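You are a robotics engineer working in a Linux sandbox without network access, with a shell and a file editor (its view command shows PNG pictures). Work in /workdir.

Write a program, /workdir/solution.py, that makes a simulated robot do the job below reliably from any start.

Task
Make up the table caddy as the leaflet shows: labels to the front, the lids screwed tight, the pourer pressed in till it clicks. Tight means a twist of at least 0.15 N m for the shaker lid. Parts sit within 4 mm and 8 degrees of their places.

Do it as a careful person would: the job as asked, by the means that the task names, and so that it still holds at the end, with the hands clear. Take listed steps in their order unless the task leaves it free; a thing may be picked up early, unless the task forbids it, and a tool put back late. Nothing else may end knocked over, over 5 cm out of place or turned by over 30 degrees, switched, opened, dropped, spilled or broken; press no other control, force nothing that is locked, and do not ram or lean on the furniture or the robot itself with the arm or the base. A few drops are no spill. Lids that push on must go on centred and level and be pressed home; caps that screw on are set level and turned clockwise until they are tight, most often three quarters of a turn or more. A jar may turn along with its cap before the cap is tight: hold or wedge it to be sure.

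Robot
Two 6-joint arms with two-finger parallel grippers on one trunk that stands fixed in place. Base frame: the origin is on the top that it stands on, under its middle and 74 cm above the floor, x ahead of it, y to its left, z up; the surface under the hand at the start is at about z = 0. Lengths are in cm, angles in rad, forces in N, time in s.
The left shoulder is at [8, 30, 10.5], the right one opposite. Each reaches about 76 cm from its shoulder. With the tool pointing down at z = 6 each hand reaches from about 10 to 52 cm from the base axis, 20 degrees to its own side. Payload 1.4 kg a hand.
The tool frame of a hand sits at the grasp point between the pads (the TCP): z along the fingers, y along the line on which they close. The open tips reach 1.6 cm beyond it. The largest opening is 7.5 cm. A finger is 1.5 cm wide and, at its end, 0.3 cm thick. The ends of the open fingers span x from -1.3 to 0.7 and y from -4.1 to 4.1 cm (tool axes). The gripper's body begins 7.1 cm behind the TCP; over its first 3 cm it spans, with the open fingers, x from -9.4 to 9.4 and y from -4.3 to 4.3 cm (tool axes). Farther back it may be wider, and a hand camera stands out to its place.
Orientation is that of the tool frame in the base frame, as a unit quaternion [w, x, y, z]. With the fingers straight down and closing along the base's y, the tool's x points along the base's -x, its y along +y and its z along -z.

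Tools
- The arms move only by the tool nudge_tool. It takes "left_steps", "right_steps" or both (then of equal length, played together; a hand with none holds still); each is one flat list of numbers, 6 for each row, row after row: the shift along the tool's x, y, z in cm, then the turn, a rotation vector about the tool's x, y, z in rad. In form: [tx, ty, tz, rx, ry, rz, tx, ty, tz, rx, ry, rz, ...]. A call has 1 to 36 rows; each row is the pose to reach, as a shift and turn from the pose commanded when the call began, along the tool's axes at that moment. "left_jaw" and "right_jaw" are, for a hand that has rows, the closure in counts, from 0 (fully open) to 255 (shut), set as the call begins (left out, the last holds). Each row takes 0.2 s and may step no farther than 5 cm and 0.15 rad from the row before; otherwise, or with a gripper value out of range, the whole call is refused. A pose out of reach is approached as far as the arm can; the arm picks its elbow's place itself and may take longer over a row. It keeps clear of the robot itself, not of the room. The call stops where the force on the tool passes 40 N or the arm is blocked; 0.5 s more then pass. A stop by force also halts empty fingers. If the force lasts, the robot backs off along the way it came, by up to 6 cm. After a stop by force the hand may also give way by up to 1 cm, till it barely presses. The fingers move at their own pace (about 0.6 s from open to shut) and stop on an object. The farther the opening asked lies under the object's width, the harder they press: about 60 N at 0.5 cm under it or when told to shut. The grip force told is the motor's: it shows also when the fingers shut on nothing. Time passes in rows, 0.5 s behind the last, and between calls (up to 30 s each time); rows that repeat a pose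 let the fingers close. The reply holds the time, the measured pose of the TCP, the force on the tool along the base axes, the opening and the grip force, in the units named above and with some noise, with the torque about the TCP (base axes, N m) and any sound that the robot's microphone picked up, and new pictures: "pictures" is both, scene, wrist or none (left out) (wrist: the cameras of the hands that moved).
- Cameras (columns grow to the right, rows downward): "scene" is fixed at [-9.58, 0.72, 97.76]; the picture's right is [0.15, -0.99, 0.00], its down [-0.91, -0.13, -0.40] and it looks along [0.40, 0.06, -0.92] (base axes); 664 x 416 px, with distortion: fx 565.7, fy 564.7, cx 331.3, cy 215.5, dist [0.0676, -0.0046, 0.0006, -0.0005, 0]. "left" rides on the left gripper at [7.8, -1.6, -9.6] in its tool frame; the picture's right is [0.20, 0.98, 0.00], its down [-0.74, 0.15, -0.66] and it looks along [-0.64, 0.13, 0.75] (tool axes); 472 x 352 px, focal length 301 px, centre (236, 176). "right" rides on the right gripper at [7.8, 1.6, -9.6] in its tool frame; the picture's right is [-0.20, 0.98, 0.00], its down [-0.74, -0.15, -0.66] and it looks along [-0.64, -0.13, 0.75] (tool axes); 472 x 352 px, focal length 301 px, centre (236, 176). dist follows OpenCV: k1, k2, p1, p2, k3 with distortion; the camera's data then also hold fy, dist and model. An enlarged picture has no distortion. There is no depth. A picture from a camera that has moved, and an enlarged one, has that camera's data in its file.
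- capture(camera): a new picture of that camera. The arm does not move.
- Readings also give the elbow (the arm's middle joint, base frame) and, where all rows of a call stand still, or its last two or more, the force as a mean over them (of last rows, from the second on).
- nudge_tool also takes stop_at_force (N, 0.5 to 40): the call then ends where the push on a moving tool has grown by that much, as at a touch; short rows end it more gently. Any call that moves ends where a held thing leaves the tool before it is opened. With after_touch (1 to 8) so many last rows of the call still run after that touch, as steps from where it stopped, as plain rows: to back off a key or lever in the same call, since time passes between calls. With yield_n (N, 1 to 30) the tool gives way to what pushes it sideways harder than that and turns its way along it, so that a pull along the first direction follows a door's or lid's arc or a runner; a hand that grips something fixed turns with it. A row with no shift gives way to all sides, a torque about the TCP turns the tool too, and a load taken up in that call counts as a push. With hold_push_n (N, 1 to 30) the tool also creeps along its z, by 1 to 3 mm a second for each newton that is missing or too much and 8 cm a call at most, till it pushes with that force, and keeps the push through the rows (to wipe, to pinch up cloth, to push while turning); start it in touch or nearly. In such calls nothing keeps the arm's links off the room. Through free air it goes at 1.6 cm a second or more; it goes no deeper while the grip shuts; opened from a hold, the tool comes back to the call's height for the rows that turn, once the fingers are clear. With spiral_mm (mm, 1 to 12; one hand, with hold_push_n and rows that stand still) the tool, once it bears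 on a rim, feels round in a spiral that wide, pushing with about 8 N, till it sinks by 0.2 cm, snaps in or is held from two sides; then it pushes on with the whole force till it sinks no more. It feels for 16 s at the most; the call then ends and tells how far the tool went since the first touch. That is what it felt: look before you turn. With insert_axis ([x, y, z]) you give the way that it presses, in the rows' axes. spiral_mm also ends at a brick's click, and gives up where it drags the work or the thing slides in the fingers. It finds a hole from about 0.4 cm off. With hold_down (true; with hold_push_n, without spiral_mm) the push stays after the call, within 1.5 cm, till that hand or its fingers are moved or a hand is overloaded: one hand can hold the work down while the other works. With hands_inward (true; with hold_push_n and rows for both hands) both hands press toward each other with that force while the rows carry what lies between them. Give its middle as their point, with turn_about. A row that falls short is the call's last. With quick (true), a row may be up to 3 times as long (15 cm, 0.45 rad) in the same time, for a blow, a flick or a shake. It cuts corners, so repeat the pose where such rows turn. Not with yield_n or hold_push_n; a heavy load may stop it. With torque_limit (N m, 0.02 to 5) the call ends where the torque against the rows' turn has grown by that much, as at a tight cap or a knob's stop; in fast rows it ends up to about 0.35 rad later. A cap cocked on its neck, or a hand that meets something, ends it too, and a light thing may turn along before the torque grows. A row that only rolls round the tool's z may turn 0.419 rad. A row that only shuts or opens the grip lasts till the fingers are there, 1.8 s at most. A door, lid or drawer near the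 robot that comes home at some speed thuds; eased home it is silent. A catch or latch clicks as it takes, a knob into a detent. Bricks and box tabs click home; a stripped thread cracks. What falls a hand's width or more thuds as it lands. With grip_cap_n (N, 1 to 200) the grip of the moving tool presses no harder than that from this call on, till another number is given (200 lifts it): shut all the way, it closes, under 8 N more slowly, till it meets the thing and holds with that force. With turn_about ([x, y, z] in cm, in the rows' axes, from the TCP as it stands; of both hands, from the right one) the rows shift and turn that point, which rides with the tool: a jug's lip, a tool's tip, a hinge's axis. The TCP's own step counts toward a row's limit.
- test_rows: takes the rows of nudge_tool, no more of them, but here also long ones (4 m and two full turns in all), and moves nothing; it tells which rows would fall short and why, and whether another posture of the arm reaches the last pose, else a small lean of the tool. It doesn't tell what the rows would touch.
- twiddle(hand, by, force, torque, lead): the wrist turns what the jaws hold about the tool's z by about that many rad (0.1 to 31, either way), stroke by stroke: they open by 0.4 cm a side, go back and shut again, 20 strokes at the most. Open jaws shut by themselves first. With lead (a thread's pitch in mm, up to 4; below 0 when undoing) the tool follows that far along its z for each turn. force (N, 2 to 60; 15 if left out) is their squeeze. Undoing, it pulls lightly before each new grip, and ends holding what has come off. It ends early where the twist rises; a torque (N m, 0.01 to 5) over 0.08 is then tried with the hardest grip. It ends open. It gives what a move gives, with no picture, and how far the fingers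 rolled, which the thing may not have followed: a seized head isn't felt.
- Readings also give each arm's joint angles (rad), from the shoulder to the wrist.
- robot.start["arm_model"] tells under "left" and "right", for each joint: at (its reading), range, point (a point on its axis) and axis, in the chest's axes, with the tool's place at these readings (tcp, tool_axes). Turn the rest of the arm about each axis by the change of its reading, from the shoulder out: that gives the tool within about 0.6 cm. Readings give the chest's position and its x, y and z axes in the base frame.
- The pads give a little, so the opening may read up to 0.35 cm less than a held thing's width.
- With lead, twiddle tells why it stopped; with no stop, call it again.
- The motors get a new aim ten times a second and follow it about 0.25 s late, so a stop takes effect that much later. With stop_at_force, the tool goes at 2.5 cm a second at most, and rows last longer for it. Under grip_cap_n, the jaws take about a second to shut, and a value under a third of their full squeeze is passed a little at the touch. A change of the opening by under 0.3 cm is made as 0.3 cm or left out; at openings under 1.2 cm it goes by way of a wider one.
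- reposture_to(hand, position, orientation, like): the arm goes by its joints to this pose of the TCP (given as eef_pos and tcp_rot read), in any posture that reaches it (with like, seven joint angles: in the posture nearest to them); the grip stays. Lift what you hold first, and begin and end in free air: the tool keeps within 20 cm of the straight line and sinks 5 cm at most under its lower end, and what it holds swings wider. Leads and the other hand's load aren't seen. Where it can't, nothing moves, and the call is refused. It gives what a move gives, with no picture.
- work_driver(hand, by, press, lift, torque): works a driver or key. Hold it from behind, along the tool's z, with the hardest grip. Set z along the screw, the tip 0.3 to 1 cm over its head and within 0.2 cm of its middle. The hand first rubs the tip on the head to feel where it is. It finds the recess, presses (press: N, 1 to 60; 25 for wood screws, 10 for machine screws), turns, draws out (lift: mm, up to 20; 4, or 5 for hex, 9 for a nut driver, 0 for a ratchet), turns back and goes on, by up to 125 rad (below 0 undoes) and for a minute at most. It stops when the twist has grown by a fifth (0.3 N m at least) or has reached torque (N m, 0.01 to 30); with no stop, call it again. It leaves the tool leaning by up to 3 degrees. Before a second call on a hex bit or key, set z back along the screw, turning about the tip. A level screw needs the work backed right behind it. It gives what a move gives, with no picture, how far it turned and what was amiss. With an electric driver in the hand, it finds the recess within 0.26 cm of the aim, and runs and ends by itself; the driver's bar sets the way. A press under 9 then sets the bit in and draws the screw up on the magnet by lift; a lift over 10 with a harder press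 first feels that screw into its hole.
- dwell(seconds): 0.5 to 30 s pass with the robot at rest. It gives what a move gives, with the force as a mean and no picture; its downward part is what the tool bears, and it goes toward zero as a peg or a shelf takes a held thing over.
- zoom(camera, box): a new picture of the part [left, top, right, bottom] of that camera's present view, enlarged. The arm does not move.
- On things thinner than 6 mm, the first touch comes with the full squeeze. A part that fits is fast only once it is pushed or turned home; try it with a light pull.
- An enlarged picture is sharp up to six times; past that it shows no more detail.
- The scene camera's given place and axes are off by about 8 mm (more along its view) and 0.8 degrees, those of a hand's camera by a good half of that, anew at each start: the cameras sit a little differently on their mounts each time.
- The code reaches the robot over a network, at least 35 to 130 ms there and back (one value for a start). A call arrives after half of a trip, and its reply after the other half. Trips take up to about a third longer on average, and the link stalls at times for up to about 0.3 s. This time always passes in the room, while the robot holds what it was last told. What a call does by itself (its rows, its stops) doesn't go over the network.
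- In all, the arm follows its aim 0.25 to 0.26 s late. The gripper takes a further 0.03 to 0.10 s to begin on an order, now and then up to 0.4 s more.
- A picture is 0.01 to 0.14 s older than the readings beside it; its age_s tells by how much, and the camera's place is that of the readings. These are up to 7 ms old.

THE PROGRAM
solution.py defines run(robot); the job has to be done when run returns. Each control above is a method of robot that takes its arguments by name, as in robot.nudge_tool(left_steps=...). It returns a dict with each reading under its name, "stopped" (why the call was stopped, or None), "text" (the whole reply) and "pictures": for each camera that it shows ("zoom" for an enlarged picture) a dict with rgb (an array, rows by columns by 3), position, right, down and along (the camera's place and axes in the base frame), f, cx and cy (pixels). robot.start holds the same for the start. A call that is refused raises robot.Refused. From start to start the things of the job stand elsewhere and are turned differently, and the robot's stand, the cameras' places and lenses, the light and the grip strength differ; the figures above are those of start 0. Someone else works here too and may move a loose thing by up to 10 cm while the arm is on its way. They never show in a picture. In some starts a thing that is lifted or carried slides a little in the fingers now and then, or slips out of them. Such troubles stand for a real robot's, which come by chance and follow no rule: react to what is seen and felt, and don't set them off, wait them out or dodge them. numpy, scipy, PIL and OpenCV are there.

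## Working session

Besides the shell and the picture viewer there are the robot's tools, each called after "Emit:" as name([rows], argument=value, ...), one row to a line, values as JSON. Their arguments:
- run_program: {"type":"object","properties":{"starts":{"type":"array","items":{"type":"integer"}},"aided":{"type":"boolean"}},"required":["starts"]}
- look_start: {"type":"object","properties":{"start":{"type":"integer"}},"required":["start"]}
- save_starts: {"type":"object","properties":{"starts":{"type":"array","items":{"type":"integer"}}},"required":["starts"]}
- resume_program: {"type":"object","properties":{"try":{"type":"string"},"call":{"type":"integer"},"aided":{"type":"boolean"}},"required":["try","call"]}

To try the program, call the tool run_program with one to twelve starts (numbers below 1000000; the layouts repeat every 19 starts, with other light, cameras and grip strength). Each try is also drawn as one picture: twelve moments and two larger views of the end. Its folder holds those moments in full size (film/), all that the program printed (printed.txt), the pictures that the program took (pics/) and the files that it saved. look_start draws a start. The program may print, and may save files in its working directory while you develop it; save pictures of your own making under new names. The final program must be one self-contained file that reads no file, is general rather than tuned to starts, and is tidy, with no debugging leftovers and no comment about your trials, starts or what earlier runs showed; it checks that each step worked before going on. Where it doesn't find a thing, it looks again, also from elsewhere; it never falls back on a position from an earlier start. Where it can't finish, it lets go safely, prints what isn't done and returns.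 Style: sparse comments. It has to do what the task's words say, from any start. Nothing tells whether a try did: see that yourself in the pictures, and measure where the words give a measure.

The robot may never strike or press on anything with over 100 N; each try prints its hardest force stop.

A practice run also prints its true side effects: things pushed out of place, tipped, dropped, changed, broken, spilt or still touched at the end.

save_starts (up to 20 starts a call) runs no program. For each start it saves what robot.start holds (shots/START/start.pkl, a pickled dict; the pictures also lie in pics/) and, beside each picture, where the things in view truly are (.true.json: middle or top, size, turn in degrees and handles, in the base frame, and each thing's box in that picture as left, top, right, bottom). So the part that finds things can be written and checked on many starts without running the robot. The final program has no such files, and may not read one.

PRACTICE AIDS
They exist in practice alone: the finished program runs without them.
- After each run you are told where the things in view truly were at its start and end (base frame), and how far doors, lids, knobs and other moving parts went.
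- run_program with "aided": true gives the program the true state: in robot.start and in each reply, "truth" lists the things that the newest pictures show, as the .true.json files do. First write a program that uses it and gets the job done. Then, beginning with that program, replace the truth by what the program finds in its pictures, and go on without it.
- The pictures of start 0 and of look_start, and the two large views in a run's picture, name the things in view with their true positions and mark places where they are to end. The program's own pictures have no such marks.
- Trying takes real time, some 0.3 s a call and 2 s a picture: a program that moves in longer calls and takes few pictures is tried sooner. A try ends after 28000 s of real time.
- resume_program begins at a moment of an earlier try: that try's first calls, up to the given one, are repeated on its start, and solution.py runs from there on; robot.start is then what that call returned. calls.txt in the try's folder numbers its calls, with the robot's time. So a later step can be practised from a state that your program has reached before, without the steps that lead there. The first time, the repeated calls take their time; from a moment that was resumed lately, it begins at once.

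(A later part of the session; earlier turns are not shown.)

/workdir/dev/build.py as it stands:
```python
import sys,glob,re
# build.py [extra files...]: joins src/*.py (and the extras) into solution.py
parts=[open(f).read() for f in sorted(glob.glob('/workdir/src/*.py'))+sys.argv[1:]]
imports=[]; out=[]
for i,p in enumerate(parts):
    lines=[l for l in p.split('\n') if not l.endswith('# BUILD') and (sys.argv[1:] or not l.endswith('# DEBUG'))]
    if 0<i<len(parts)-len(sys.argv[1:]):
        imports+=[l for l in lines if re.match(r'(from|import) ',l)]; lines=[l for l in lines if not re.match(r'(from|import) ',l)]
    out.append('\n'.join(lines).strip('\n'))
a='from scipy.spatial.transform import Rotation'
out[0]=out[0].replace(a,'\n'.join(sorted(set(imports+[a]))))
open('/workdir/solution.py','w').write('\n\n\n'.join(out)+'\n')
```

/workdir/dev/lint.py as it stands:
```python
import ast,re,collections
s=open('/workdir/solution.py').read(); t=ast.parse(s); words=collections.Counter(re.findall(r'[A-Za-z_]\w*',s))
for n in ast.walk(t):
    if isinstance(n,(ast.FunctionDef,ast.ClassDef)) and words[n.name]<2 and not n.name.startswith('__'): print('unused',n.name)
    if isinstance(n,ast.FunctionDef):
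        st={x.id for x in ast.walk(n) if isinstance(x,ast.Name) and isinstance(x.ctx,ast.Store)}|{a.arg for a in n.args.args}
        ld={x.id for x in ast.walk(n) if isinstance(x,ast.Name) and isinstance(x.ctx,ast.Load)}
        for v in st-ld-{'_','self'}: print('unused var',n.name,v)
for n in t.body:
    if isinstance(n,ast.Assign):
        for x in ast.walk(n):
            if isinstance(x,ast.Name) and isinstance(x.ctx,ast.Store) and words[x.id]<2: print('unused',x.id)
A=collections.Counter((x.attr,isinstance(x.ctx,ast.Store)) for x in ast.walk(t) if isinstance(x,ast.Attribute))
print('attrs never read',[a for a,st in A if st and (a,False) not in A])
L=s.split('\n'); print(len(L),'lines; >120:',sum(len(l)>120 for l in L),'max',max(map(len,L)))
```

Emit:
run_program(starts=[79,80,81,82,83,84], aided=true)

```text
start 79: the program ran to its end; ended at 1867 s after 801 calls; force stops 0; side effects: none; picture: runs/045_start79/film.png
truly, at the start (base frame, cm): cheese shaker middle [34.8, 29.0, 4.9], turned -148.0 degrees; chilli shaker middle [32.6, 36.9, 4.9], turned -71.0 degrees; oregano shaker middle [31.7, -27.8, 4.9], turned 75.0 degrees; oil cruet middle [41.6, -38.6, 2.3], turned -1.0 degrees; shaker lid middle [23.9, 33.6, 1.7], turned -124.0 degrees; shaker lid middle [25.7, 40.2, 1.7], turned -90.0 degrees; shaker lid middle [23.7, -15.5, 1.7], turned -90.0 degrees; oil pourer middle [24.2, -24.5, 4.1], turned -90.0 degrees; white parts board middle [31.7, 36.0, 0.4], turned -90.0 degrees; sign rest middle [31.2, -20.0, 2.6], turned -90.0 degrees; grey parts board middle [31.7, -20.0, 1.1], turned -90.0 degrees; napkin middle [31.2, -47.1, 1.6], its own corners [[35.2, -50.3, 0.1], [30.0, -56.2, 1.6], [20.8, -44.1, 0.1], [41.0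, -34.5, 0.0]], 34% lying open; table caddy middle [32.7, 8.0, 2.5], turned -90.0 degrees; caddy leaflet middle [56.7, 4.6, 13.3], turned -90.0 degrees
truly, at the end (base frame, cm): cheese shaker middle [31.2, 19.6, 5.1], turned -90.0 degrees; chilli shaker middle [31.2, 11.8, 5.1], turned -90.0 degrees; oregano shaker middle [31.3, 4.2, 5.1], turned -90.0 degrees; oil cruet middle [31.3, -3.6, 7.3], turned -89.0 degrees; table number sign middle [36.4, 8.0, 8.1], turned -90.0 degrees; shaker lid middle [31.2, 19.6, 8.9], turned -47.0 degrees; shaker lid middle [31.3, 4.2, 8.9], turned -79.0 degrees; shaker lid middle [31.2, 11.8, 8.9], turned 70.0 degrees; oil pourer middle [31.3, -3.6, 15.4], turned 14.0 degrees; napkin middle [31.2, -47.1, 1.6], its own corners [[35.2, -50.3, 0.1], [30.0, -56.2, 1.7], [20.8, -44.1, 0.1], [41.0, -34.5, 0.2]], 34% lying open; white parts board middle [31.7, 36.0, 0.4], turned -90.0 degrees; sign rest middle [31.1, -20.1, 2.6], turned -90.0 degrees; grey parts board middle [31.7, -20.0, 1.1], turned -90.0 degrees
setback: the right arm was stopped on its way: injected
setback: the left arm was stopped on its way: injected
the caddy is made up
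calls 802 cpu 322 MB 650

start 80: the program ran to its end; ended at 2474 s after 1009 calls; force stops 0; side effects: none; picture: runs/045_start80/film.png
truly, at the start (base frame, cm): cheese shaker middle [41.0, 29.7, 4.9], turned 96.0 degrees; chilli shaker middle [34.8, 38.8, 4.9], turned 16.0 degrees; oregano shaker middle [36.4, -26.6, 4.9], turned 52.0 degrees; oil cruet middle [27.9, -13.6, 7.1], turned 173.0 degrees; table number sign middle [29.1, -20.9, 8.4], turned -93.0 degrees; shaker lid middle [26.0, 29.9, 1.7], turned 25.0 degrees; shaker lid middle [25.7, 40.2, 1.7], turned -90.0 degrees; shaker lid middle [19.8, -17.3, 1.7], turned -165.0 degrees; oil pourer middle [21.5, -24.9, 4.1], turned -94.0 degrees; white parts board middle [31.7, 36.0, 0.4], turned -90.0 degrees; sign rest middle [28.8, -20.8, 2.6], turned -93.0 degrees; grey parts board middle [29.3, -20.9, 1.1], turned -94.0 degrees; napkin middle [31.2, -47.1, 1.6], its own corners [[35.2, -50.3, 0.1], [30.0, -56.2, 1.6], [20.8, -44.1, 0.1], [41.0, -34.5, 0.1]], 34% lying open; table caddy middle [32.7, 8.0, 2.5], turned -90.0 degrees; caddy leaflet middle [55.9, 3.1, 13.3], turned -86.0 degrees
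truly, at the end (base frame, cm): cheese shaker middle [31.2, 19.6, 5.1], turned -90.0 degrees; chilli shaker middle [31.2, 11.9, 5.1], turned -90.0 degrees; oregano shaker middle [31.2, 4.2, 5.1], turned -90.0 degrees; oil cruet middle [31.2, -3.8, 7.3], turned -90.0 degrees; table number sign middle [36.6, 8.0, 8.1], turned -89.0 degrees; shaker lid middle [31.2, 19.6, 8.9], turned 118.0 degrees; shaker lid middle [31.2, 11.9, 8.9], turned -12.0 degrees; shaker lid middle [31.2, 4.2, 8.9], turned -49.0 degrees; oil pourer middle [31.2, -3.8, 15.4], turned 3.0 degrees; napkin middle [31.2, -47.1, 1.6], its own corners [[35.2, -50.3, 0.1], [30.0, -56.2, 1.6], [20.8, -44.1, 0.1], [41.0, -34.5, 0.1]], 34% lying open; white parts board middle [31.7, 36.0, 0.4], turned -90.0 degrees; sign rest middle [28.9, -20.8, 2.6], turned -93.0 degrees; grey parts board middle [29.2, -20.9, 1.1], turned -94.0 degrees
setback: the left arm was stopped on its way: injected
setback: the right arm was stopped on its way: injected
setback: the oregano is not to be found
setback: the left arm was stopped on its way: injected
setback: the right arm was stopped on its way: injected
the caddy is made up
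calls 1010 cpu 478 MB 616

start 81: the program ran to its end; ended at 2300 s after 951 calls; force stops 0; side effects: none; picture: runs/045_start81/film.png
truly, at the start (base frame, cm): cheese shaker middle [44.3, 18.2, 4.9], turned 5.0 degrees; chilli shaker middle [42.8, 31.9, 4.9], turned 84.0 degrees; oregano shaker middle [47.8, -21.9, 4.9], turned 103.0 degrees; oil cruet middle [45.6, -30.9, 7.1], turned -15.0 degrees; table number sign middle [36.1, -29.2, 8.4], turned -87.0 degrees; shaker lid middle [30.2, 21.9, 1.7], turned -93.0 degrees; shaker lid middle [31.2, 35.6, 1.6], turned -113.0 degrees; shaker lid middle [28.3, -25.2, 1.7], turned -87.0 degrees; oil pourer middle [29.5, -31.0, 2.0], turned 57.0 degrees; sign rest middle [36.1, -29.2, 2.6], turned -87.0 degrees; grey parts board middle [36.6, -29.2, 1.1], turned -87.0 degrees; white parts board middle [36.4, 25.7, 0.4], turned -93.0 degrees; napkin middle [36.2, -57.1, 1.6], its own corners [[40.2, -60.3, 0.1], [35.0, -66.2, 1.6], [25.8, -54.1, 0.1], [46.0, -44.5, 0.1]], 34% lying open; table caddy middle [37.7, -2.0, 2.5], turned -90.0 degrees; caddy leaflet middle [61.8, -2.2, 13.3], turned -90.0 degrees
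truly, at the end (base frame, cm): cheese shaker middle [36.3, 9.8, 5.1], turned -91.0 degrees; chilli shaker middle [36.3, 1.8, 5.1], turned -91.0 degrees; oregano shaker middle [36.2, -6.0, 5.1], turned -90.0 degrees; oil cruet middle [36.4, -13.7, 7.3], turned -90.0 degrees; table number sign middle [41.2, -2.1, 8.1], turned -90.0 degrees; shaker lid middle [36.3, 9.8, 8.9], turned -3.0 degrees; shaker lid middle [36.2, -6.0, 8.9], turned 145.0 degrees; shaker lid middle [36.3, 1.8, 8.9], turned -37.0 degrees; oil pourer middle [36.4, -13.7, 15.4], turned 159.0 degrees; napkin middle [36.2, -57.1, 1.6], its own corners [[40.2, -60.3, 0.1], [35.0, -66.2, 1.6], [25.8, -54.1, 0.1], [46.0, -44.5, 0.1]], 34% lying open; sign rest middle [36.0, -29.2, 2.6], turned -87.0 degrees; grey parts board middle [36.6, -29.2, 1.1], turned -87.0 degrees; white parts board middle [36.4, 25.7, 0.4], turned -93.0 degrees
setback: the left arm was stopped on its way: injected
setback: the left arm was stopped on its way: injected
setback: the left arm was stopped on its way: injected
the caddy is made up
calls 952 cpu 438 MB 656

start 82: the program ran to its end; ended at 3084 s after 1284 calls; force stops 0; side effects: none; picture: runs/045_start82/film.png
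truly, at the start (base frame, cm): cheese shaker middle [42.7, 20.1, 4.9], turned -135.0 degrees; chilli shaker middle [32.4, 24.4, 4.9], turned 120.0 degrees; oregano shaker middle [50.9, -28.1, 2.3], turned 12.0 degrees; oil cruet middle [42.3, -46.7, 2.3], turned -159.0 degrees; table number sign middle [30.6, -29.5, 8.4], turned -84.0 degrees; shaker lid middle [25.7, 21.8, 1.7], turned -90.0 degrees; shaker lid middle [27.2, 33.8, 1.7], turned -75.0 degrees; shaker lid middle [22.9, -25.4, 1.7], turned -86.0 degrees; oil pourer middle [24.1, -34.4, 4.1], turned -86.0 degrees; sign rest middle [30.8, -29.4, 2.6], turned -84.0 degrees; white parts board middle [31.7, 26.0, 0.4], turned -90.0 degrees; grey parts board middle [31.2, -29.3, 1.1], turned -86.0 degrees; table caddy middle [32.7, -2.0, 2.5], turned -90.0 degrees; napkin middle [31.2, -57.1, 1.6], its own corners [[35.2, -60.3, 0.1], [30.0, -66.2, 1.7], [20.8, -54.1, 0.1], [41.0, -44.4, 0.0]], 34% lying open; caddy leaflet middle [58.2, -2.0, 13.3], turned -90.0 degrees
truly, at the end (base frame, cm): chilli shaker middle [31.2, 1.8, 5.1], turned -90.0 degrees; oregano shaker middle [31.3, -5.8, 5.1], turned -90.0 degrees; oil cruet middle [31.3, -13.9, 7.3], turned -90.0 degrees; table number sign middle [36.4, -2.1, 8.1], turned -90.0 degrees; shaker lid middle [31.2, 9.7, 8.9], turned 41.0 degrees; shaker lid middle [31.3, -5.8, 8.9], turned -90.0 degrees; shaker lid middle [31.2, 1.8, 8.9], turned -114.0 degrees; oil pourer middle [31.3, -13.9, 15.4], turned -170.0 degrees; napkin middle [31.1, -57.1, 1.6], its own corners [[35.2, -60.3, 0.1], [30.0, -66.2, 1.7], [20.8, -54.1, 0.1], [41.0, -44.6, 0.1]], 34% lying open; sign rest middle [30.7, -29.4, 2.6], turned -84.0 degrees; grey parts board middle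 [31.2, -29.3, 1.1], turned -86.0 degrees; white parts board middle [31.7, 26.0, 0.4], turned -90.0 degrees
setback: the left arm was stopped on its way: injected
setback: the left arm was stopped on its way: injected
setback: the right arm was stopped on its way: injected
setback: the right arm was stopped on its way: injected
setback: the right arm was stopped on its way: injected
setback: the hand met something on its way to the lid
setback: the right arm was stopped on its way: injected
setback: the right arm was stopped on its way: injected
the caddy is made up
calls 1285 cpu 720 MB 662

start 83: the program ran to its end; ended at 2180 s after 898 calls; force stops 0; side effects: none; picture: runs/045_start83/film.png
truly, at the start (base frame, cm): cheese shaker middle [38.0, 21.1, 4.9], turned 85.0 degrees; chilli shaker middle [48.2, 33.2, 4.9], turned -173.0 degrees; oregano shaker middle [44.8, -22.6, 4.9], turned -175.0 degrees; oil cruet middle [57.9, -42.3, 2.3], turned -22.0 degrees; table number sign middle [36.6, -30.8, 8.4], turned -93.0 degrees; shaker lid middle [29.9, 21.4, 1.7], turned -94.0 degrees; shaker lid middle [30.4, 29.8, 1.7], turned -94.0 degrees; shaker lid middle [29.4, -25.9, 1.7], turned -93.0 degrees; oil pourer middle [29.4, -35.0, 4.1], turned -93.0 degrees; sign rest middle [36.6, -30.8, 2.6], turned -93.0 degrees; grey parts board middle [37.1, -30.8, 1.1], turned -93.0 degrees; white parts board middle [36.1, 25.2, 0.4], turned -94.0 degrees; napkin middle [36.2, -57.1, 1.6], its own corners [[40.2, -60.3, 0.1], [35.0, -66.2, 1.6], [25.8, -54.1, 0.1], [46.0, -44.5, 0.1]], 34% lying open; table caddy middle [37.7, -2.0, 2.5], turned -90.0 degrees; caddy leaflet middle [63.0, 2.5, 13.3], turned -90.0 degrees
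truly, at the end (base frame, cm): cheese shaker middle [36.2, 9.6, 5.1], turned -90.0 degrees; chilli shaker middle [36.2, 1.9, 5.1], turned -91.0 degrees; oregano shaker middle [36.3, -5.9, 5.1], turned -91.0 degrees; oil cruet middle [36.4, -13.6, 7.3], turned -92.0 degrees; table number sign middle [41.5, -2.0, 8.1], turned -90.0 degrees; shaker lid middle [36.2, 9.6, 8.9], turned 44.0 degrees; shaker lid middle [36.2, 1.9, 8.9], turned -125.0 degrees; shaker lid middle [36.3, -5.9, 8.9], turned -2.0 degrees; oil pourer middle [36.4, -13.6, 15.4], turned 40.0 degrees; napkin middle [36.2, -57.1, 1.6], its own corners [[40.2, -60.3, 0.1], [35.0, -66.2, 1.6], [25.8, -54.1, 0.1], [46.0, -44.5, 0.1]], 34% lying open; grey parts board middle [37.1, -30.8, 1.1], turned -93.0 degrees; white parts board middle [36.1, 25.2, 0.4], turned -94.0 degrees
setback: the left arm was stopped on its way: injected
setback: the left arm was stopped on its way: injected
setback: the lid is no longer where it was
setback: the right arm was stopped on its way: injected
the caddy is made up
calls 899 cpu 398 MB 577

start 84: the program ran to its end; ended at 2954 s after 1298 calls; force stops 0; side effects: none; picture: runs/045_start84/film.png
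truly, at the start (base frame, cm): cheese shaker middle [40.9, 29.7, 4.9], turned -36.0 degrees; chilli shaker middle [41.6, 41.7, 4.9], turned 47.0 degrees; oregano shaker middle [38.7, -12.3, 4.9], turned -107.0 degrees; oil cruet middle [41.4, -26.8, 7.1], turned 155.0 degrees; table number sign middle [31.8, -19.4, 8.4], turned -90.0 degrees; shaker lid middle [32.3, 32.0, 1.7], turned 134.0 degrees; shaker lid middle [30.7, 40.2, 1.7], turned -90.0 degrees; shaker lid middle [25.0, -13.8, 1.7], turned -77.0 degrees; oil pourer middle [24.8, -23.9, 4.1], turned -90.0 degrees; white parts board middle [36.7, 36.0, 0.4], turned -90.0 degrees; sign rest middle [31.8, -19.4, 2.6], turned -90.0 degrees; grey parts board middle [32.3, -19.4, 1.1], turned -90.0 degrees; napkin middle [36.2, -47.1, 1.6], its own corners [[40.2, -50.3, 0.1], [35.0, -56.2, 1.6], [25.8, -44.1, 0.1], [46.0, -34.5, 0.1]], 34% lying open; table caddy middle [37.7, 8.0, 2.5], turned -90.0 degrees; caddy leaflet middle [57.1, 1.6, 13.3], turned -90.0 degrees
truly, at the end (base frame, cm): cheese shaker middle [36.3, 19.6, 5.1], turned -92.0 degrees; chilli shaker middle [36.2, 11.8, 5.1], turned -92.0 degrees; oregano shaker middle [36.4, 4.0, 5.1], turned -91.0 degrees; oil cruet middle [36.3, -3.9, 7.3], turned -90.0 degrees; table number sign middle [41.5, 7.9, 8.1], turned -90.0 degrees; shaker lid middle [36.2, 11.8, 8.9], turned 74.0 degrees; shaker lid middle [36.3, 19.6, 8.9], turned -89.0 degrees; shaker lid middle [36.4, 4.0, 8.9], turned 71.0 degrees; oil pourer middle [36.3, -3.9, 15.4], turned 134.0 degrees; napkin middle [36.2, -47.1, 1.6], its own corners [[40.2, -50.3, 0.1], [35.0, -56.2, 1.6], [25.8, -44.1, 0.1], [46.0, -34.5, 0.1]], 34% lying open; white parts board middle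 [36.7, 36.0, 0.4], turned -90.0 degrees; sign rest middle [31.7, -19.4, 2.6], turned -89.0 degrees; grey parts board middle [32.3, -19.4, 1.1], turned -89.0 degrees
setback: the left arm was stopped on its way: injected
setback: the cheese has slid from its hold
setback: the right arm was stopped on its way: injected
setback: the left arm was stopped on its way: injected
setback: the left arm was stopped on its way: stopped in row 19 (left hand): the held thing left the tool; the commanded pose is now the measured one
setback: the right arm was stopped on its way: injected
setback: the right arm was stopped on its way: injected
the caddy is made up
calls 1299 cpu 617 MB 691
```

```bash
cd /workdir && python dev/build.py && python dev/lint.py; OMP_NUM_THREADS=1 python -c "import solution" && wc solution.py && grep -nE "say\(|snap\(|DEBUG|BUILD|truth|open\(|pickle|print\(" solution.py; echo ---; grep -nE '#' solution.py | cut -c1-150; echo ---; sed -n 1,30p solution.py
```

```text
unused var wake _attempt
attrs never read []
2349 lines; >120: 0 max 120
  2348  14232 114320 solution.py
2302:                print(f"setback: {trouble}")
2348:    print("not done: " + "; ".join(undone) if undone else "the caddy is made up")
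---
22:# ---------------------------------------------------------------- poses
98:# ---------------------------------------------------------------- kinematics
166:# ---------------------------------------------------------------- shapes
251:# ---------------------------------------------------------------- pictures
366:    afloat: bool = False  # nothing known would keep the thing in this pose
367:    views: list = ()  # the pose as each picture alone shows it
449:# ---------------------------------------------------------------- the things
492:    rests: list = ()  # the ways in which it may rest: how it is turned, and how high a stand lifts it
493:    tumbles: list = ()  # further ways after a fall, propped on other things
583:    kind.skin[kind.skin[:, 5] < 0, 2] = 0  # from below, its open mouth shows
637:# ---------------------------------------------------------------- the room
644:    faced: bool = False  # whether it is known which side its label is on
761:# ---------------------------------------------------------------- the arms
763:# What sets an arm apart from its readings: foot, joint zeros, sag per N m, backlash, the camera's seat.
769:COMPLIANCE = np.array([0.0125, 0.0125, 0.0125, 0.1, 0.1, 0.1])  # rad per N m
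836:    # ------------------------------------------------------------ room to move
925:    # ------------------------------------------------------------ moving
1042:    # ------------------------------------------------------------ seeing
1104:# ---------------------------------------------------------------- calibration on the caddy
1170:# ---------------------------------------------------------------- finding things
1432:# ---------------------------------------------------------------- getting to know the table
1514:    # ------------------------------------------------------------ the parts
1665:# ---------------------------------------------------------------- choosing holds
1699:        self.flush = depth[keep] > 1.5  # by the very tips, which feel their way down to what the thing lies on
1772:        # A lid is turned over by way of its side, and left to tip the last bit.
1861:# ---------------------------------------------------------------- handling things
1924:        # A jar that keeps the jaws wider than its faces is rolled between them.
1926:        # A slight swing of the flat sign does not show from here.
2040:# ---------------------------------------------------------------- the job
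2184:        # The wrist gives way too much to press with a hold from the side.
2201:        # A pourer that is home already gives no second click.
2269:    # ------------------------------------------------------------ seeing it through
---
"""Makes up the table caddy with two arms, guided by their hand cameras. Lengths in cm, angles in rad."""
import contextlib
import copy
import itertools
from dataclasses import dataclass, field
from functools import partial

import cv2
import numpy as np
from scipy.sparse.csgraph import dijkstra
from scipy.spatial import ConvexHull
from scipy.spatial.transform import Rotation

UP = np.array([0.0, 0.0, 1.0])
norm = np.linalg.norm


class Trouble(Exception):
    """A step did not work; it may be tried afresh."""


# ---------------------------------------------------------------- poses

def pose(R=None, p=(0.0, 0.0, 0.0)):
    R, p = np.eye(3) if R is None else np.asarray(R), np.asarray(p, float)
    T = np.zeros(np.broadcast_shapes(R.shape[:-2], p.shape[:-1]) + (4, 4))
    T[..., :3, :3], T[..., :3, 3], T[..., 3, 3] = R, p, 1.0
    return T
```

```bash
cd /workdir && cp solution.py dev/final_v1.py && md5sum solution.py
```

```text
7da1a1e61aeb36bd44fa5fd417f604b0  solution.py
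```

Emit:
run_program(starts=[1000,1001,1002,1003,1004,1005,1006,1007,1008,1009], aided=false)

```text
start 1000: the program ran to its end; ended at 1995 s after 722 calls; force stops 0; side effects: none; picture: runs/046_start1000/film.png
truly, at the start (base frame, cm): cheese shaker middle [56.3, 39.5, 2.3], turned -92.0 degrees; chilli shaker middle [41.8, 34.1, 4.9], turned -47.0 degrees; oregano shaker middle [45.3, -22.2, 4.9], turned 85.0 degrees; oil cruet middle [56.8, -31.0, 3.0], turned -90.0 degrees; table number sign middle [35.7, -24.0, 8.4], turned -93.0 degrees; shaker lid middle [30.7, 26.8, 1.7], turned -90.0 degrees; shaker lid middle [30.7, 35.2, 1.7], turned -90.0 degrees; shaker lid middle [29.2, -20.9, 1.7], turned -99.0 degrees; oil pourer middle [28.5, -28.1, 4.1], turned -93.0 degrees; white parts board middle [36.7, 31.0, 0.4], turned -90.0 degrees; sign rest middle [35.7, -24.0, 2.6], turned -93.0 degrees; grey parts board middle [36.2, -24.0, 1.1], turned -93.0 degrees; napkin middle [36.2, -52.1, 1.6], its own corners [[40.2, -55.3, 0.1], [35.0, -61.2, 1.6], [25.8, -49.1, 0.1], [46.0, -39.5, 0.1]], 34% lying open; table caddy middle [37.7, 3.0, 2.5], turned -90.0 degrees; caddy leaflet middle [61.5, 5.8, 13.3], turned -90.0 degrees
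truly, at the end (base frame, cm): cheese shaker middle [36.3, 14.6, 5.1], turned -91.0 degrees; chilli shaker middle [36.4, 6.8, 5.1], turned -89.0 degrees; oregano shaker middle [36.3, -1.0, 5.1], turned -91.0 degrees; oil cruet middle [36.4, -8.8, 7.3], turned -90.0 degrees; table number sign middle [41.6, 3.1, 8.1], turned -90.0 degrees; shaker lid middle [36.3, 14.6, 8.9], turned 9.0 degrees; shaker lid middle [36.3, -1.0, 8.9], turned -41.0 degrees; shaker lid middle [36.4, 6.8, 8.9], turned 34.0 degrees; oil pourer middle [36.4, -8.8, 15.4], turned -154.0 degrees; napkin middle [36.2, -52.1, 1.6], its own corners [[40.2, -55.3, 0.1], [35.0, -61.2, 1.6], [25.8, -49.1, 0.1], [46.0, -39.5, 0.1]], 34% lying open; white parts board middle [36.7, 31.0, 0.4], turned -90.0 degrees; sign rest middle [35.7, -24.0, 2.6], turned -93.0 degrees; grey parts board middle [36.3, -24.0, 1.1], turned -93.0 degrees
the caddy is made up

start 1001: the simulator could not run this start; take another

start 1002: the simulator could not run this start; take another

start 1003: the simulator could not run this start; take another

start 1004: the program ran to its end; ended at 1661 s after 618 calls; force stops 0; side effects: none; picture: runs/046_start1004/film.png
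truly, at the start (base frame, cm): cheese shaker middle [43.0, 44.2, 4.9], turned -60.0 degrees; chilli shaker middle [37.4, 34.5, 4.9], turned -173.0 degrees; oregano shaker middle [37.7, -8.1, 4.9], turned 91.0 degrees; oil cruet middle [45.3, -13.1, 7.1], turned -177.0 degrees; table number sign middle [36.0, -15.0, 8.4], turned -91.0 degrees; shaker lid middle [30.7, 36.8, 1.7], turned -90.0 degrees; shaker lid middle [30.7, 45.2, 1.7], turned -90.0 degrees; shaker lid middle [28.6, -10.3, 1.7], turned -91.0 degrees; oil pourer middle [28.9, -19.3, 4.1], turned -91.0 degrees; white parts board middle [36.7, 41.0, 0.4], turned -90.0 degrees; napkin middle [36.2, -42.1, 1.6], its own corners [[40.2, -45.3, 0.1], [35.0, -51.2, 1.6], [25.8, -39.1, 0.1], [46.0, -29.5, 0.1]], 34% lying open; sign rest middle [36.0, -15.0, 2.6], turned -91.0 degrees; grey parts board middle [36.5, -15.0, 1.1], turned -91.0 degrees; table caddy middle [37.7, 13.0, 2.5], turned -90.0 degrees; caddy leaflet middle [63.2, 13.0, 13.3], turned -90.0 degrees
truly, at the end (base frame, cm): cheese shaker middle [36.2, 24.6, 5.1], turned -90.0 degrees; chilli shaker middle [36.2, 16.8, 5.1], turned -90.0 degrees; oregano shaker middle [36.2, 9.2, 5.1], turned -91.0 degrees; oil cruet middle [36.4, 1.4, 7.3], turned -90.0 degrees; table number sign middle [41.5, 12.9, 8.1], turned -90.0 degrees; shaker lid middle [36.2, 24.6, 8.9], turned 27.0 degrees; shaker lid middle [36.2, 9.2, 8.9], turned 15.0 degrees; shaker lid middle [36.2, 16.8, 8.9], turned -49.0 degrees; oil pourer middle [36.4, 1.4, 15.4], turned -62.0 degrees; white parts board middle [36.7, 41.0, 0.4], turned -90.0 degrees; napkin middle [36.2, -42.1, 1.6], its own corners [[40.2, -45.3, 0.1], [35.0, -51.2, 1.6], [25.8, -39.1, 0.1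], [46.0, -29.5, 0.1]], 34% lying open
the caddy is made up

start 1005: the program ran to its end; ended at 2186 s after 776 calls; force stops 0; side effects: none; picture: runs/046_start1005/film.png
truly, at the start (base frame, cm): cheese shaker middle [46.9, 26.9, 4.9], turned 90.0 degrees; chilli shaker middle [41.3, 34.8, 4.9], turned -70.0 degrees; oregano shaker middle [46.2, -26.8, 4.9], turned 15.0 degrees; oil cruet middle [42.5, -37.7, 7.1], turned 98.0 degrees; table number sign middle [36.2, -30.0, 8.4], turned -90.0 degrees; shaker lid middle [28.6, 20.9, 1.7], turned -168.0 degrees; shaker lid middle [30.0, 30.3, 1.7], turned -89.0 degrees; shaker lid middle [28.7, -25.5, 1.7], turned -90.0 degrees; oil pourer middle [29.2, -31.6, 2.0], turned -123.0 degrees; sign rest middle [36.2, -30.0, 2.6], turned -90.0 degrees; grey parts board middle [36.7, -30.0, 1.1], turned -90.0 degrees; white parts board middle [36.1, 26.2, 0.4], turned -89.0 degrees; napkin middle [36.2, -57.1, 1.6], its own corners [[40.2, -60.3, 0.1], [35.0, -66.2, 1.6], [25.8, -54.1, 0.1], [46.0, -44.5, 0.1]], 34% lying open; table caddy middle [37.7, -2.0, 2.5], turned -90.0 degrees; caddy leaflet middle [62.4, 0.1, 13.3], turned -88.0 degrees
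truly, at the end (base frame, cm): cheese shaker middle [36.2, 9.8, 5.1], turned -90.0 degrees; chilli shaker middle [36.4, 1.8, 5.1], turned -91.0 degrees; oregano shaker middle [36.2, -5.9, 5.1], turned -90.0 degrees; oil cruet middle [36.3, -13.8, 7.3], turned -91.0 degrees; table number sign middle [41.1, -2.1, 8.1], turned -90.0 degrees; shaker lid middle [36.2, 9.8, 8.9], turned -77.0 degrees; shaker lid middle [36.2, -5.9, 8.9], turned -38.0 degrees; shaker lid middle [36.4, 1.8, 8.9], turned -20.0 degrees; oil pourer middle [36.3, -13.8, 15.4], turned 41.0 degrees; napkin middle [36.2, -57.1, 1.6], its own corners [[40.2, -60.3, 0.1], [35.0, -66.2, 1.6], [25.8, -54.1, 0.1], [46.0, -44.5, 0.1]], 34% lying open; sign rest middle [36.1, -30.0, 2.6], turned -90.0 degrees; grey parts board middle [36.7, -30.0, 1.1], turned -90.0 degrees; white parts board middle [36.1, 26.2, 0.4], turned -89.0 degrees
setback: the lid could not be lifted: stopped in row 8 (left hand): the held thing left the tool; the commanded pose is now the measured one
setback: the pourer is no longer where it was
the caddy is made up

start 1006: the program ran to its end; ended at 2424 s after 870 calls; force stops 0; side effects: none; picture: runs/046_start1006/film.png
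truly, at the start (base frame, cm): cheese shaker middle [48.5, 27.8, 4.9], turned -111.0 degrees; chilli shaker middle [40.8, 46.5, 4.7], turned -42.0 degrees; oregano shaker middle [42.2, -13.5, 4.9], turned 33.0 degrees; oil cruet middle [57.1, -23.2, 3.0], turned 89.0 degrees; table number sign middle [34.6, -20.2, 8.4], turned -88.0 degrees; shaker lid middle [30.2, 31.4, 1.7], turned -88.0 degrees; shaker lid middle [31.5, 43.5, 1.7], turned -147.0 degrees; shaker lid middle [27.0, -16.0, 1.7], turned -88.0 degrees; oil pourer middle [26.5, -23.1, 2.0], turned -80.0 degrees; sign rest middle [34.6, -20.2, 2.6], turned -88.0 degrees; grey parts board middle [35.1, -20.2, 1.1], turned -88.0 degrees; white parts board middle [36.0, 35.9, 0.4], turned -88.0 degrees; napkin middle [36.2, -47.1, 1.6], its own corners [[40.2, -50.3, 0.1], [35.0, -56.2, 1.6], [25.8, -44.1, 0.1], [46.0, -34.5, 0.1]], 34% lying open; table caddy middle [37.7, 8.0, 2.5], turned -90.0 degrees; caddy leaflet middle [63.2, 8.0, 13.3], turned -90.0 degrees
truly, at the end (base frame, cm): cheese shaker middle [36.2, 19.6, 5.1], turned -92.0 degrees; chilli shaker middle [36.2, 11.8, 5.1], turned -92.0 degrees; oregano shaker middle [36.2, 4.1, 5.1], turned -89.0 degrees; oil cruet middle [36.4, -3.8, 7.3], turned -90.0 degrees; table number sign middle [41.5, 8.0, 8.1], turned -89.0 degrees; shaker lid middle [36.2, 19.6, 8.9], turned 49.0 degrees; shaker lid middle [36.2, 4.1, 8.9], turned -154.0 degrees; shaker lid middle [36.2, 11.8, 8.9], turned 72.0 degrees; oil pourer middle [36.4, -3.8, 15.4], turned -145.0 degrees; napkin middle [36.2, -47.1, 1.6], its own corners [[40.2, -50.3, 0.1], [35.0, -56.2, 1.6], [25.8, -44.1, 0.1], [46.0, -34.5, 0.1]], 34% lying open; white parts board middle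 [36.0, 35.9, 0.4], turned -88.0 degrees; sign rest middle [34.7, -20.1, 2.6], turned -88.0 degrees; grey parts board middle [35.2, -20.2, 1.1], turned -88.0 degrees
setback: the chilli shaker's lid is not down
setback: the oil could not be lifted: stopped in row 8 (right hand): the held thing left the tool; the commanded pose is now the measured one
setback: the left arm was stopped on its way: stopped in row 6 (left hand): the held thing left the tool; the commanded pose is now the measured one
the caddy is made up

start 1007: the program ran to its end; ended at 1712 s after 605 calls; force stops 0; side effects: none; picture: runs/046_start1007/film.png
truly, at the start (base frame, cm): cheese shaker middle [36.9, 29.6, 4.9], turned 37.0 degrees; chilli shaker middle [18.9, 28.4, 4.9], turned -161.0 degrees; oregano shaker middle [36.6, -16.8, 4.9], turned 167.0 degrees; oil cruet middle [44.6, -26.4, 7.1], turned 28.0 degrees; table number sign middle [31.5, -25.0, 8.4], turned -90.0 degrees; shaker lid middle [24.0, 21.4, 1.6], turned 1.0 degrees; shaker lid middle [25.7, 35.2, 1.7], turned -90.0 degrees; shaker lid middle [23.7, -20.5, 1.7], turned -90.0 degrees; oil pourer middle [24.2, -29.5, 4.1], turned -90.0 degrees; white parts board middle [31.7, 31.0, 0.4], turned -90.0 degrees; sign rest middle [31.2, -25.0, 2.6], turned -90.0 degrees; grey parts board middle [31.7, -25.0, 1.1], turned -90.0 degrees; caddy leaflet middle [57.2, 15.5, 13.3], turned -91.0 degrees; napkin middle [31.2, -52.1, 1.6], its own corners [[35.2, -55.3, 0.1], [30.0, -61.2, 1.6], [20.8, -49.1, 0.1], [41.0, -39.5, 0.1]], 34% lying open; table caddy middle [32.7, 3.0, 2.5], turned -90.0 degrees
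truly, at the end (base frame, cm): cheese shaker middle [31.2, 14.6, 5.1], turned -90.0 degrees; chilli shaker middle [31.3, 6.8, 5.1], turned -90.0 degrees; oregano shaker middle [31.2, -0.8, 5.1], turned -89.0 degrees; table number sign middle [36.4, 3.0, 8.1], turned -90.0 degrees; shaker lid middle [31.2, 14.6, 8.9], turned 6.0 degrees; shaker lid middle [31.2, -0.8, 8.9], turned -36.0 degrees; shaker lid middle [31.3, 6.8, 8.9], turned 48.0 degrees; oil pourer middle [31.4, -8.7, 15.4], turned -135.0 degrees; napkin middle [31.2, -52.1, 1.6], its own corners [[35.2, -55.3, 0.1], [30.0, -61.2, 1.6], [20.8, -49.1, 0.1], [41.0, -39.5, 0.1]], 34% lying open; white parts board middle [31.7, 31.0, 0.4], turned -90.0 degrees; sign rest middle [31.2, -25.0, 2.6], turned -90.0 degrees; grey parts board middle [31.7, -25.0, 1.1], turned -90.0 degrees
the caddy is made up

start 1008: the simulator could not run this start; take another

start 1009: the program ran to its end; ended at 1826 s after 659 calls; force stops 0; side effects: none; picture: runs/046_start1009/film.png
truly, at the start (base frame, cm): cheese shaker middle [37.6, 54.3, 4.9], turned -8.0 degrees; chilli shaker middle [46.7, 45.5, 4.9], turned -147.0 degrees; oregano shaker middle [42.6, -2.7, 4.9], turned -22.0 degrees; oil cruet middle [43.3, -16.9, 7.1], turned 156.0 degrees; table number sign middle [33.7, -10.0, 8.4], turned -88.0 degrees; shaker lid middle [31.8, 38.8, 1.7], turned -123.0 degrees; shaker lid middle [30.7, 50.2, 1.7], turned -90.0 degrees; shaker lid middle [26.1, -5.8, 1.7], turned -88.0 degrees; oil pourer middle [26.9, -14.8, 4.1], turned -88.0 degrees; napkin middle [36.2, -37.1, 1.6], its own corners [[40.2, -40.3, 0.1], [35.0, -46.2, 1.6], [25.8, -34.1, 0.1], [46.0, -24.5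, 0.1]], 34% lying open; sign rest middle [33.7, -10.0, 2.6], turned -88.0 degrees; grey parts board middle [34.2, -10.0, 1.1], turned -88.0 degrees; white parts board middle [36.7, 46.0, 0.4], turned -90.0 degrees
truly, at the end (base frame, cm): cheese shaker middle [36.3, 29.7, 5.1], turned -91.0 degrees; chilli shaker middle [36.2, 21.9, 5.1], turned -90.0 degrees; oregano shaker middle [36.3, 14.1, 5.1], turned -92.0 degrees; oil cruet middle [36.4, 6.2, 7.3], turned -90.0 degrees; table number sign middle [41.4, 18.0, 8.1], turned -90.0 degrees; shaker lid middle [36.3, 29.7, 8.9], turned -12.0 degrees; shaker lid middle [36.2, 21.9, 8.9], turned 80.0 degrees; shaker lid middle [36.3, 14.1, 8.9], turned -52.0 degrees; oil pourer middle [36.4, 6.2, 15.4], turned -29.0 degrees; white parts board middle [36.7, 46.0, 0.4], turned -90.0 degrees; table caddy middle [37.7, 18.0, 2.5], turned -90.0 degrees
setback: the left arm was stopped on its way: stopped in row 9 (left hand): the held thing left the tool; the commanded pose is now the measured one
the caddy is made up
```

```bash
cd /workdir && ls -d runs/046* && for s in 1001 1002 1003 1008; do ls -la runs/046_start$s 2>/dev/null | head; done; ls runs/046_start1006; wc -l runs/046_start1006/calls.txt; head -5 runs/046_start1006/calls.txt | cut -c1-250; df -h /workdir | tail -1; du -sh runs
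```

```text
runs/046_start1000
runs/046_start1001
runs/046_start1002
runs/046_start1003
runs/046_start1004
runs/046_start1005
runs/046_start1006
runs/046_start1007
runs/046_start1008
runs/046_start1009
total 128
drwxr-xr-x   4 agent agent   4096 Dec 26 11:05 .
drwxr-xr-x 127 agent agent   4096 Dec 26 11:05 ..
drwxr-xr-x   2 agent agent   4096 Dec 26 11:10 .link
drwxr-xr-x   2 agent agent   4096 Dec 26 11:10 pics
-rw-r--r--   1 agent agent      0 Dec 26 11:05 printed.txt
-rw-r--r--   1 agent agent 114320 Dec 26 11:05 solution.py
total 128
drwxr-xr-x   4 agent agent   4096 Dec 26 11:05 .
drwxr-xr-x 127 agent agent   4096 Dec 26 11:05 ..
drwxr-xr-x   2 agent agent   4096 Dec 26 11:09 .link
drwxr-xr-x   2 agent agent   4096 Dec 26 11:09 pics
-rw-r--r--   1 agent agent      0 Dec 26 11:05 printed.txt
-rw-r--r--   1 agent agent 114320 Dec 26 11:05 solution.py
total 128
drwxr-xr-x   4 agent agent   4096 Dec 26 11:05 .
drwxr-xr-x 127 agent agent   4096 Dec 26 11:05 ..
drwxr-xr-x   2 agent agent   4096 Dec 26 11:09 .link
drwxr-xr-x   2 agent agent   4096 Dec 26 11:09 pics
-rw-r--r--   1 agent agent      0 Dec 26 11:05 printed.txt
-rw-r--r--   1 agent agent 114320 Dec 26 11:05 solution.py
total 128
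drwxr-xr-x   4 agent agent   4096 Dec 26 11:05 .
drwxr-xr-x 127 agent agent   4096 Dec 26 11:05 ..
drwxr-xr-x   2 agent agent   4096 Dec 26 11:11 .link
drwxr-xr-x   2 agent agent   4096 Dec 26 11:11 pics
-rw-r--r--   1 agent agent      0 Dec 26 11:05 printed.txt
-rw-r--r--   1 agent agent 114320 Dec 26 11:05 solution.py
calls.txt
film
film.png
pics
printed.txt
solution.py
870 runs/046_start1006/calls.txt
1 3.0 s nudge_tool
2 4.8 s nudge_tool
3 7.4 s nudge_tool
4 9.2 s nudge_tool
5 11.8 s nudge_tool
/dev/vda        252G   14G   68G  17% /
12G	runs
```

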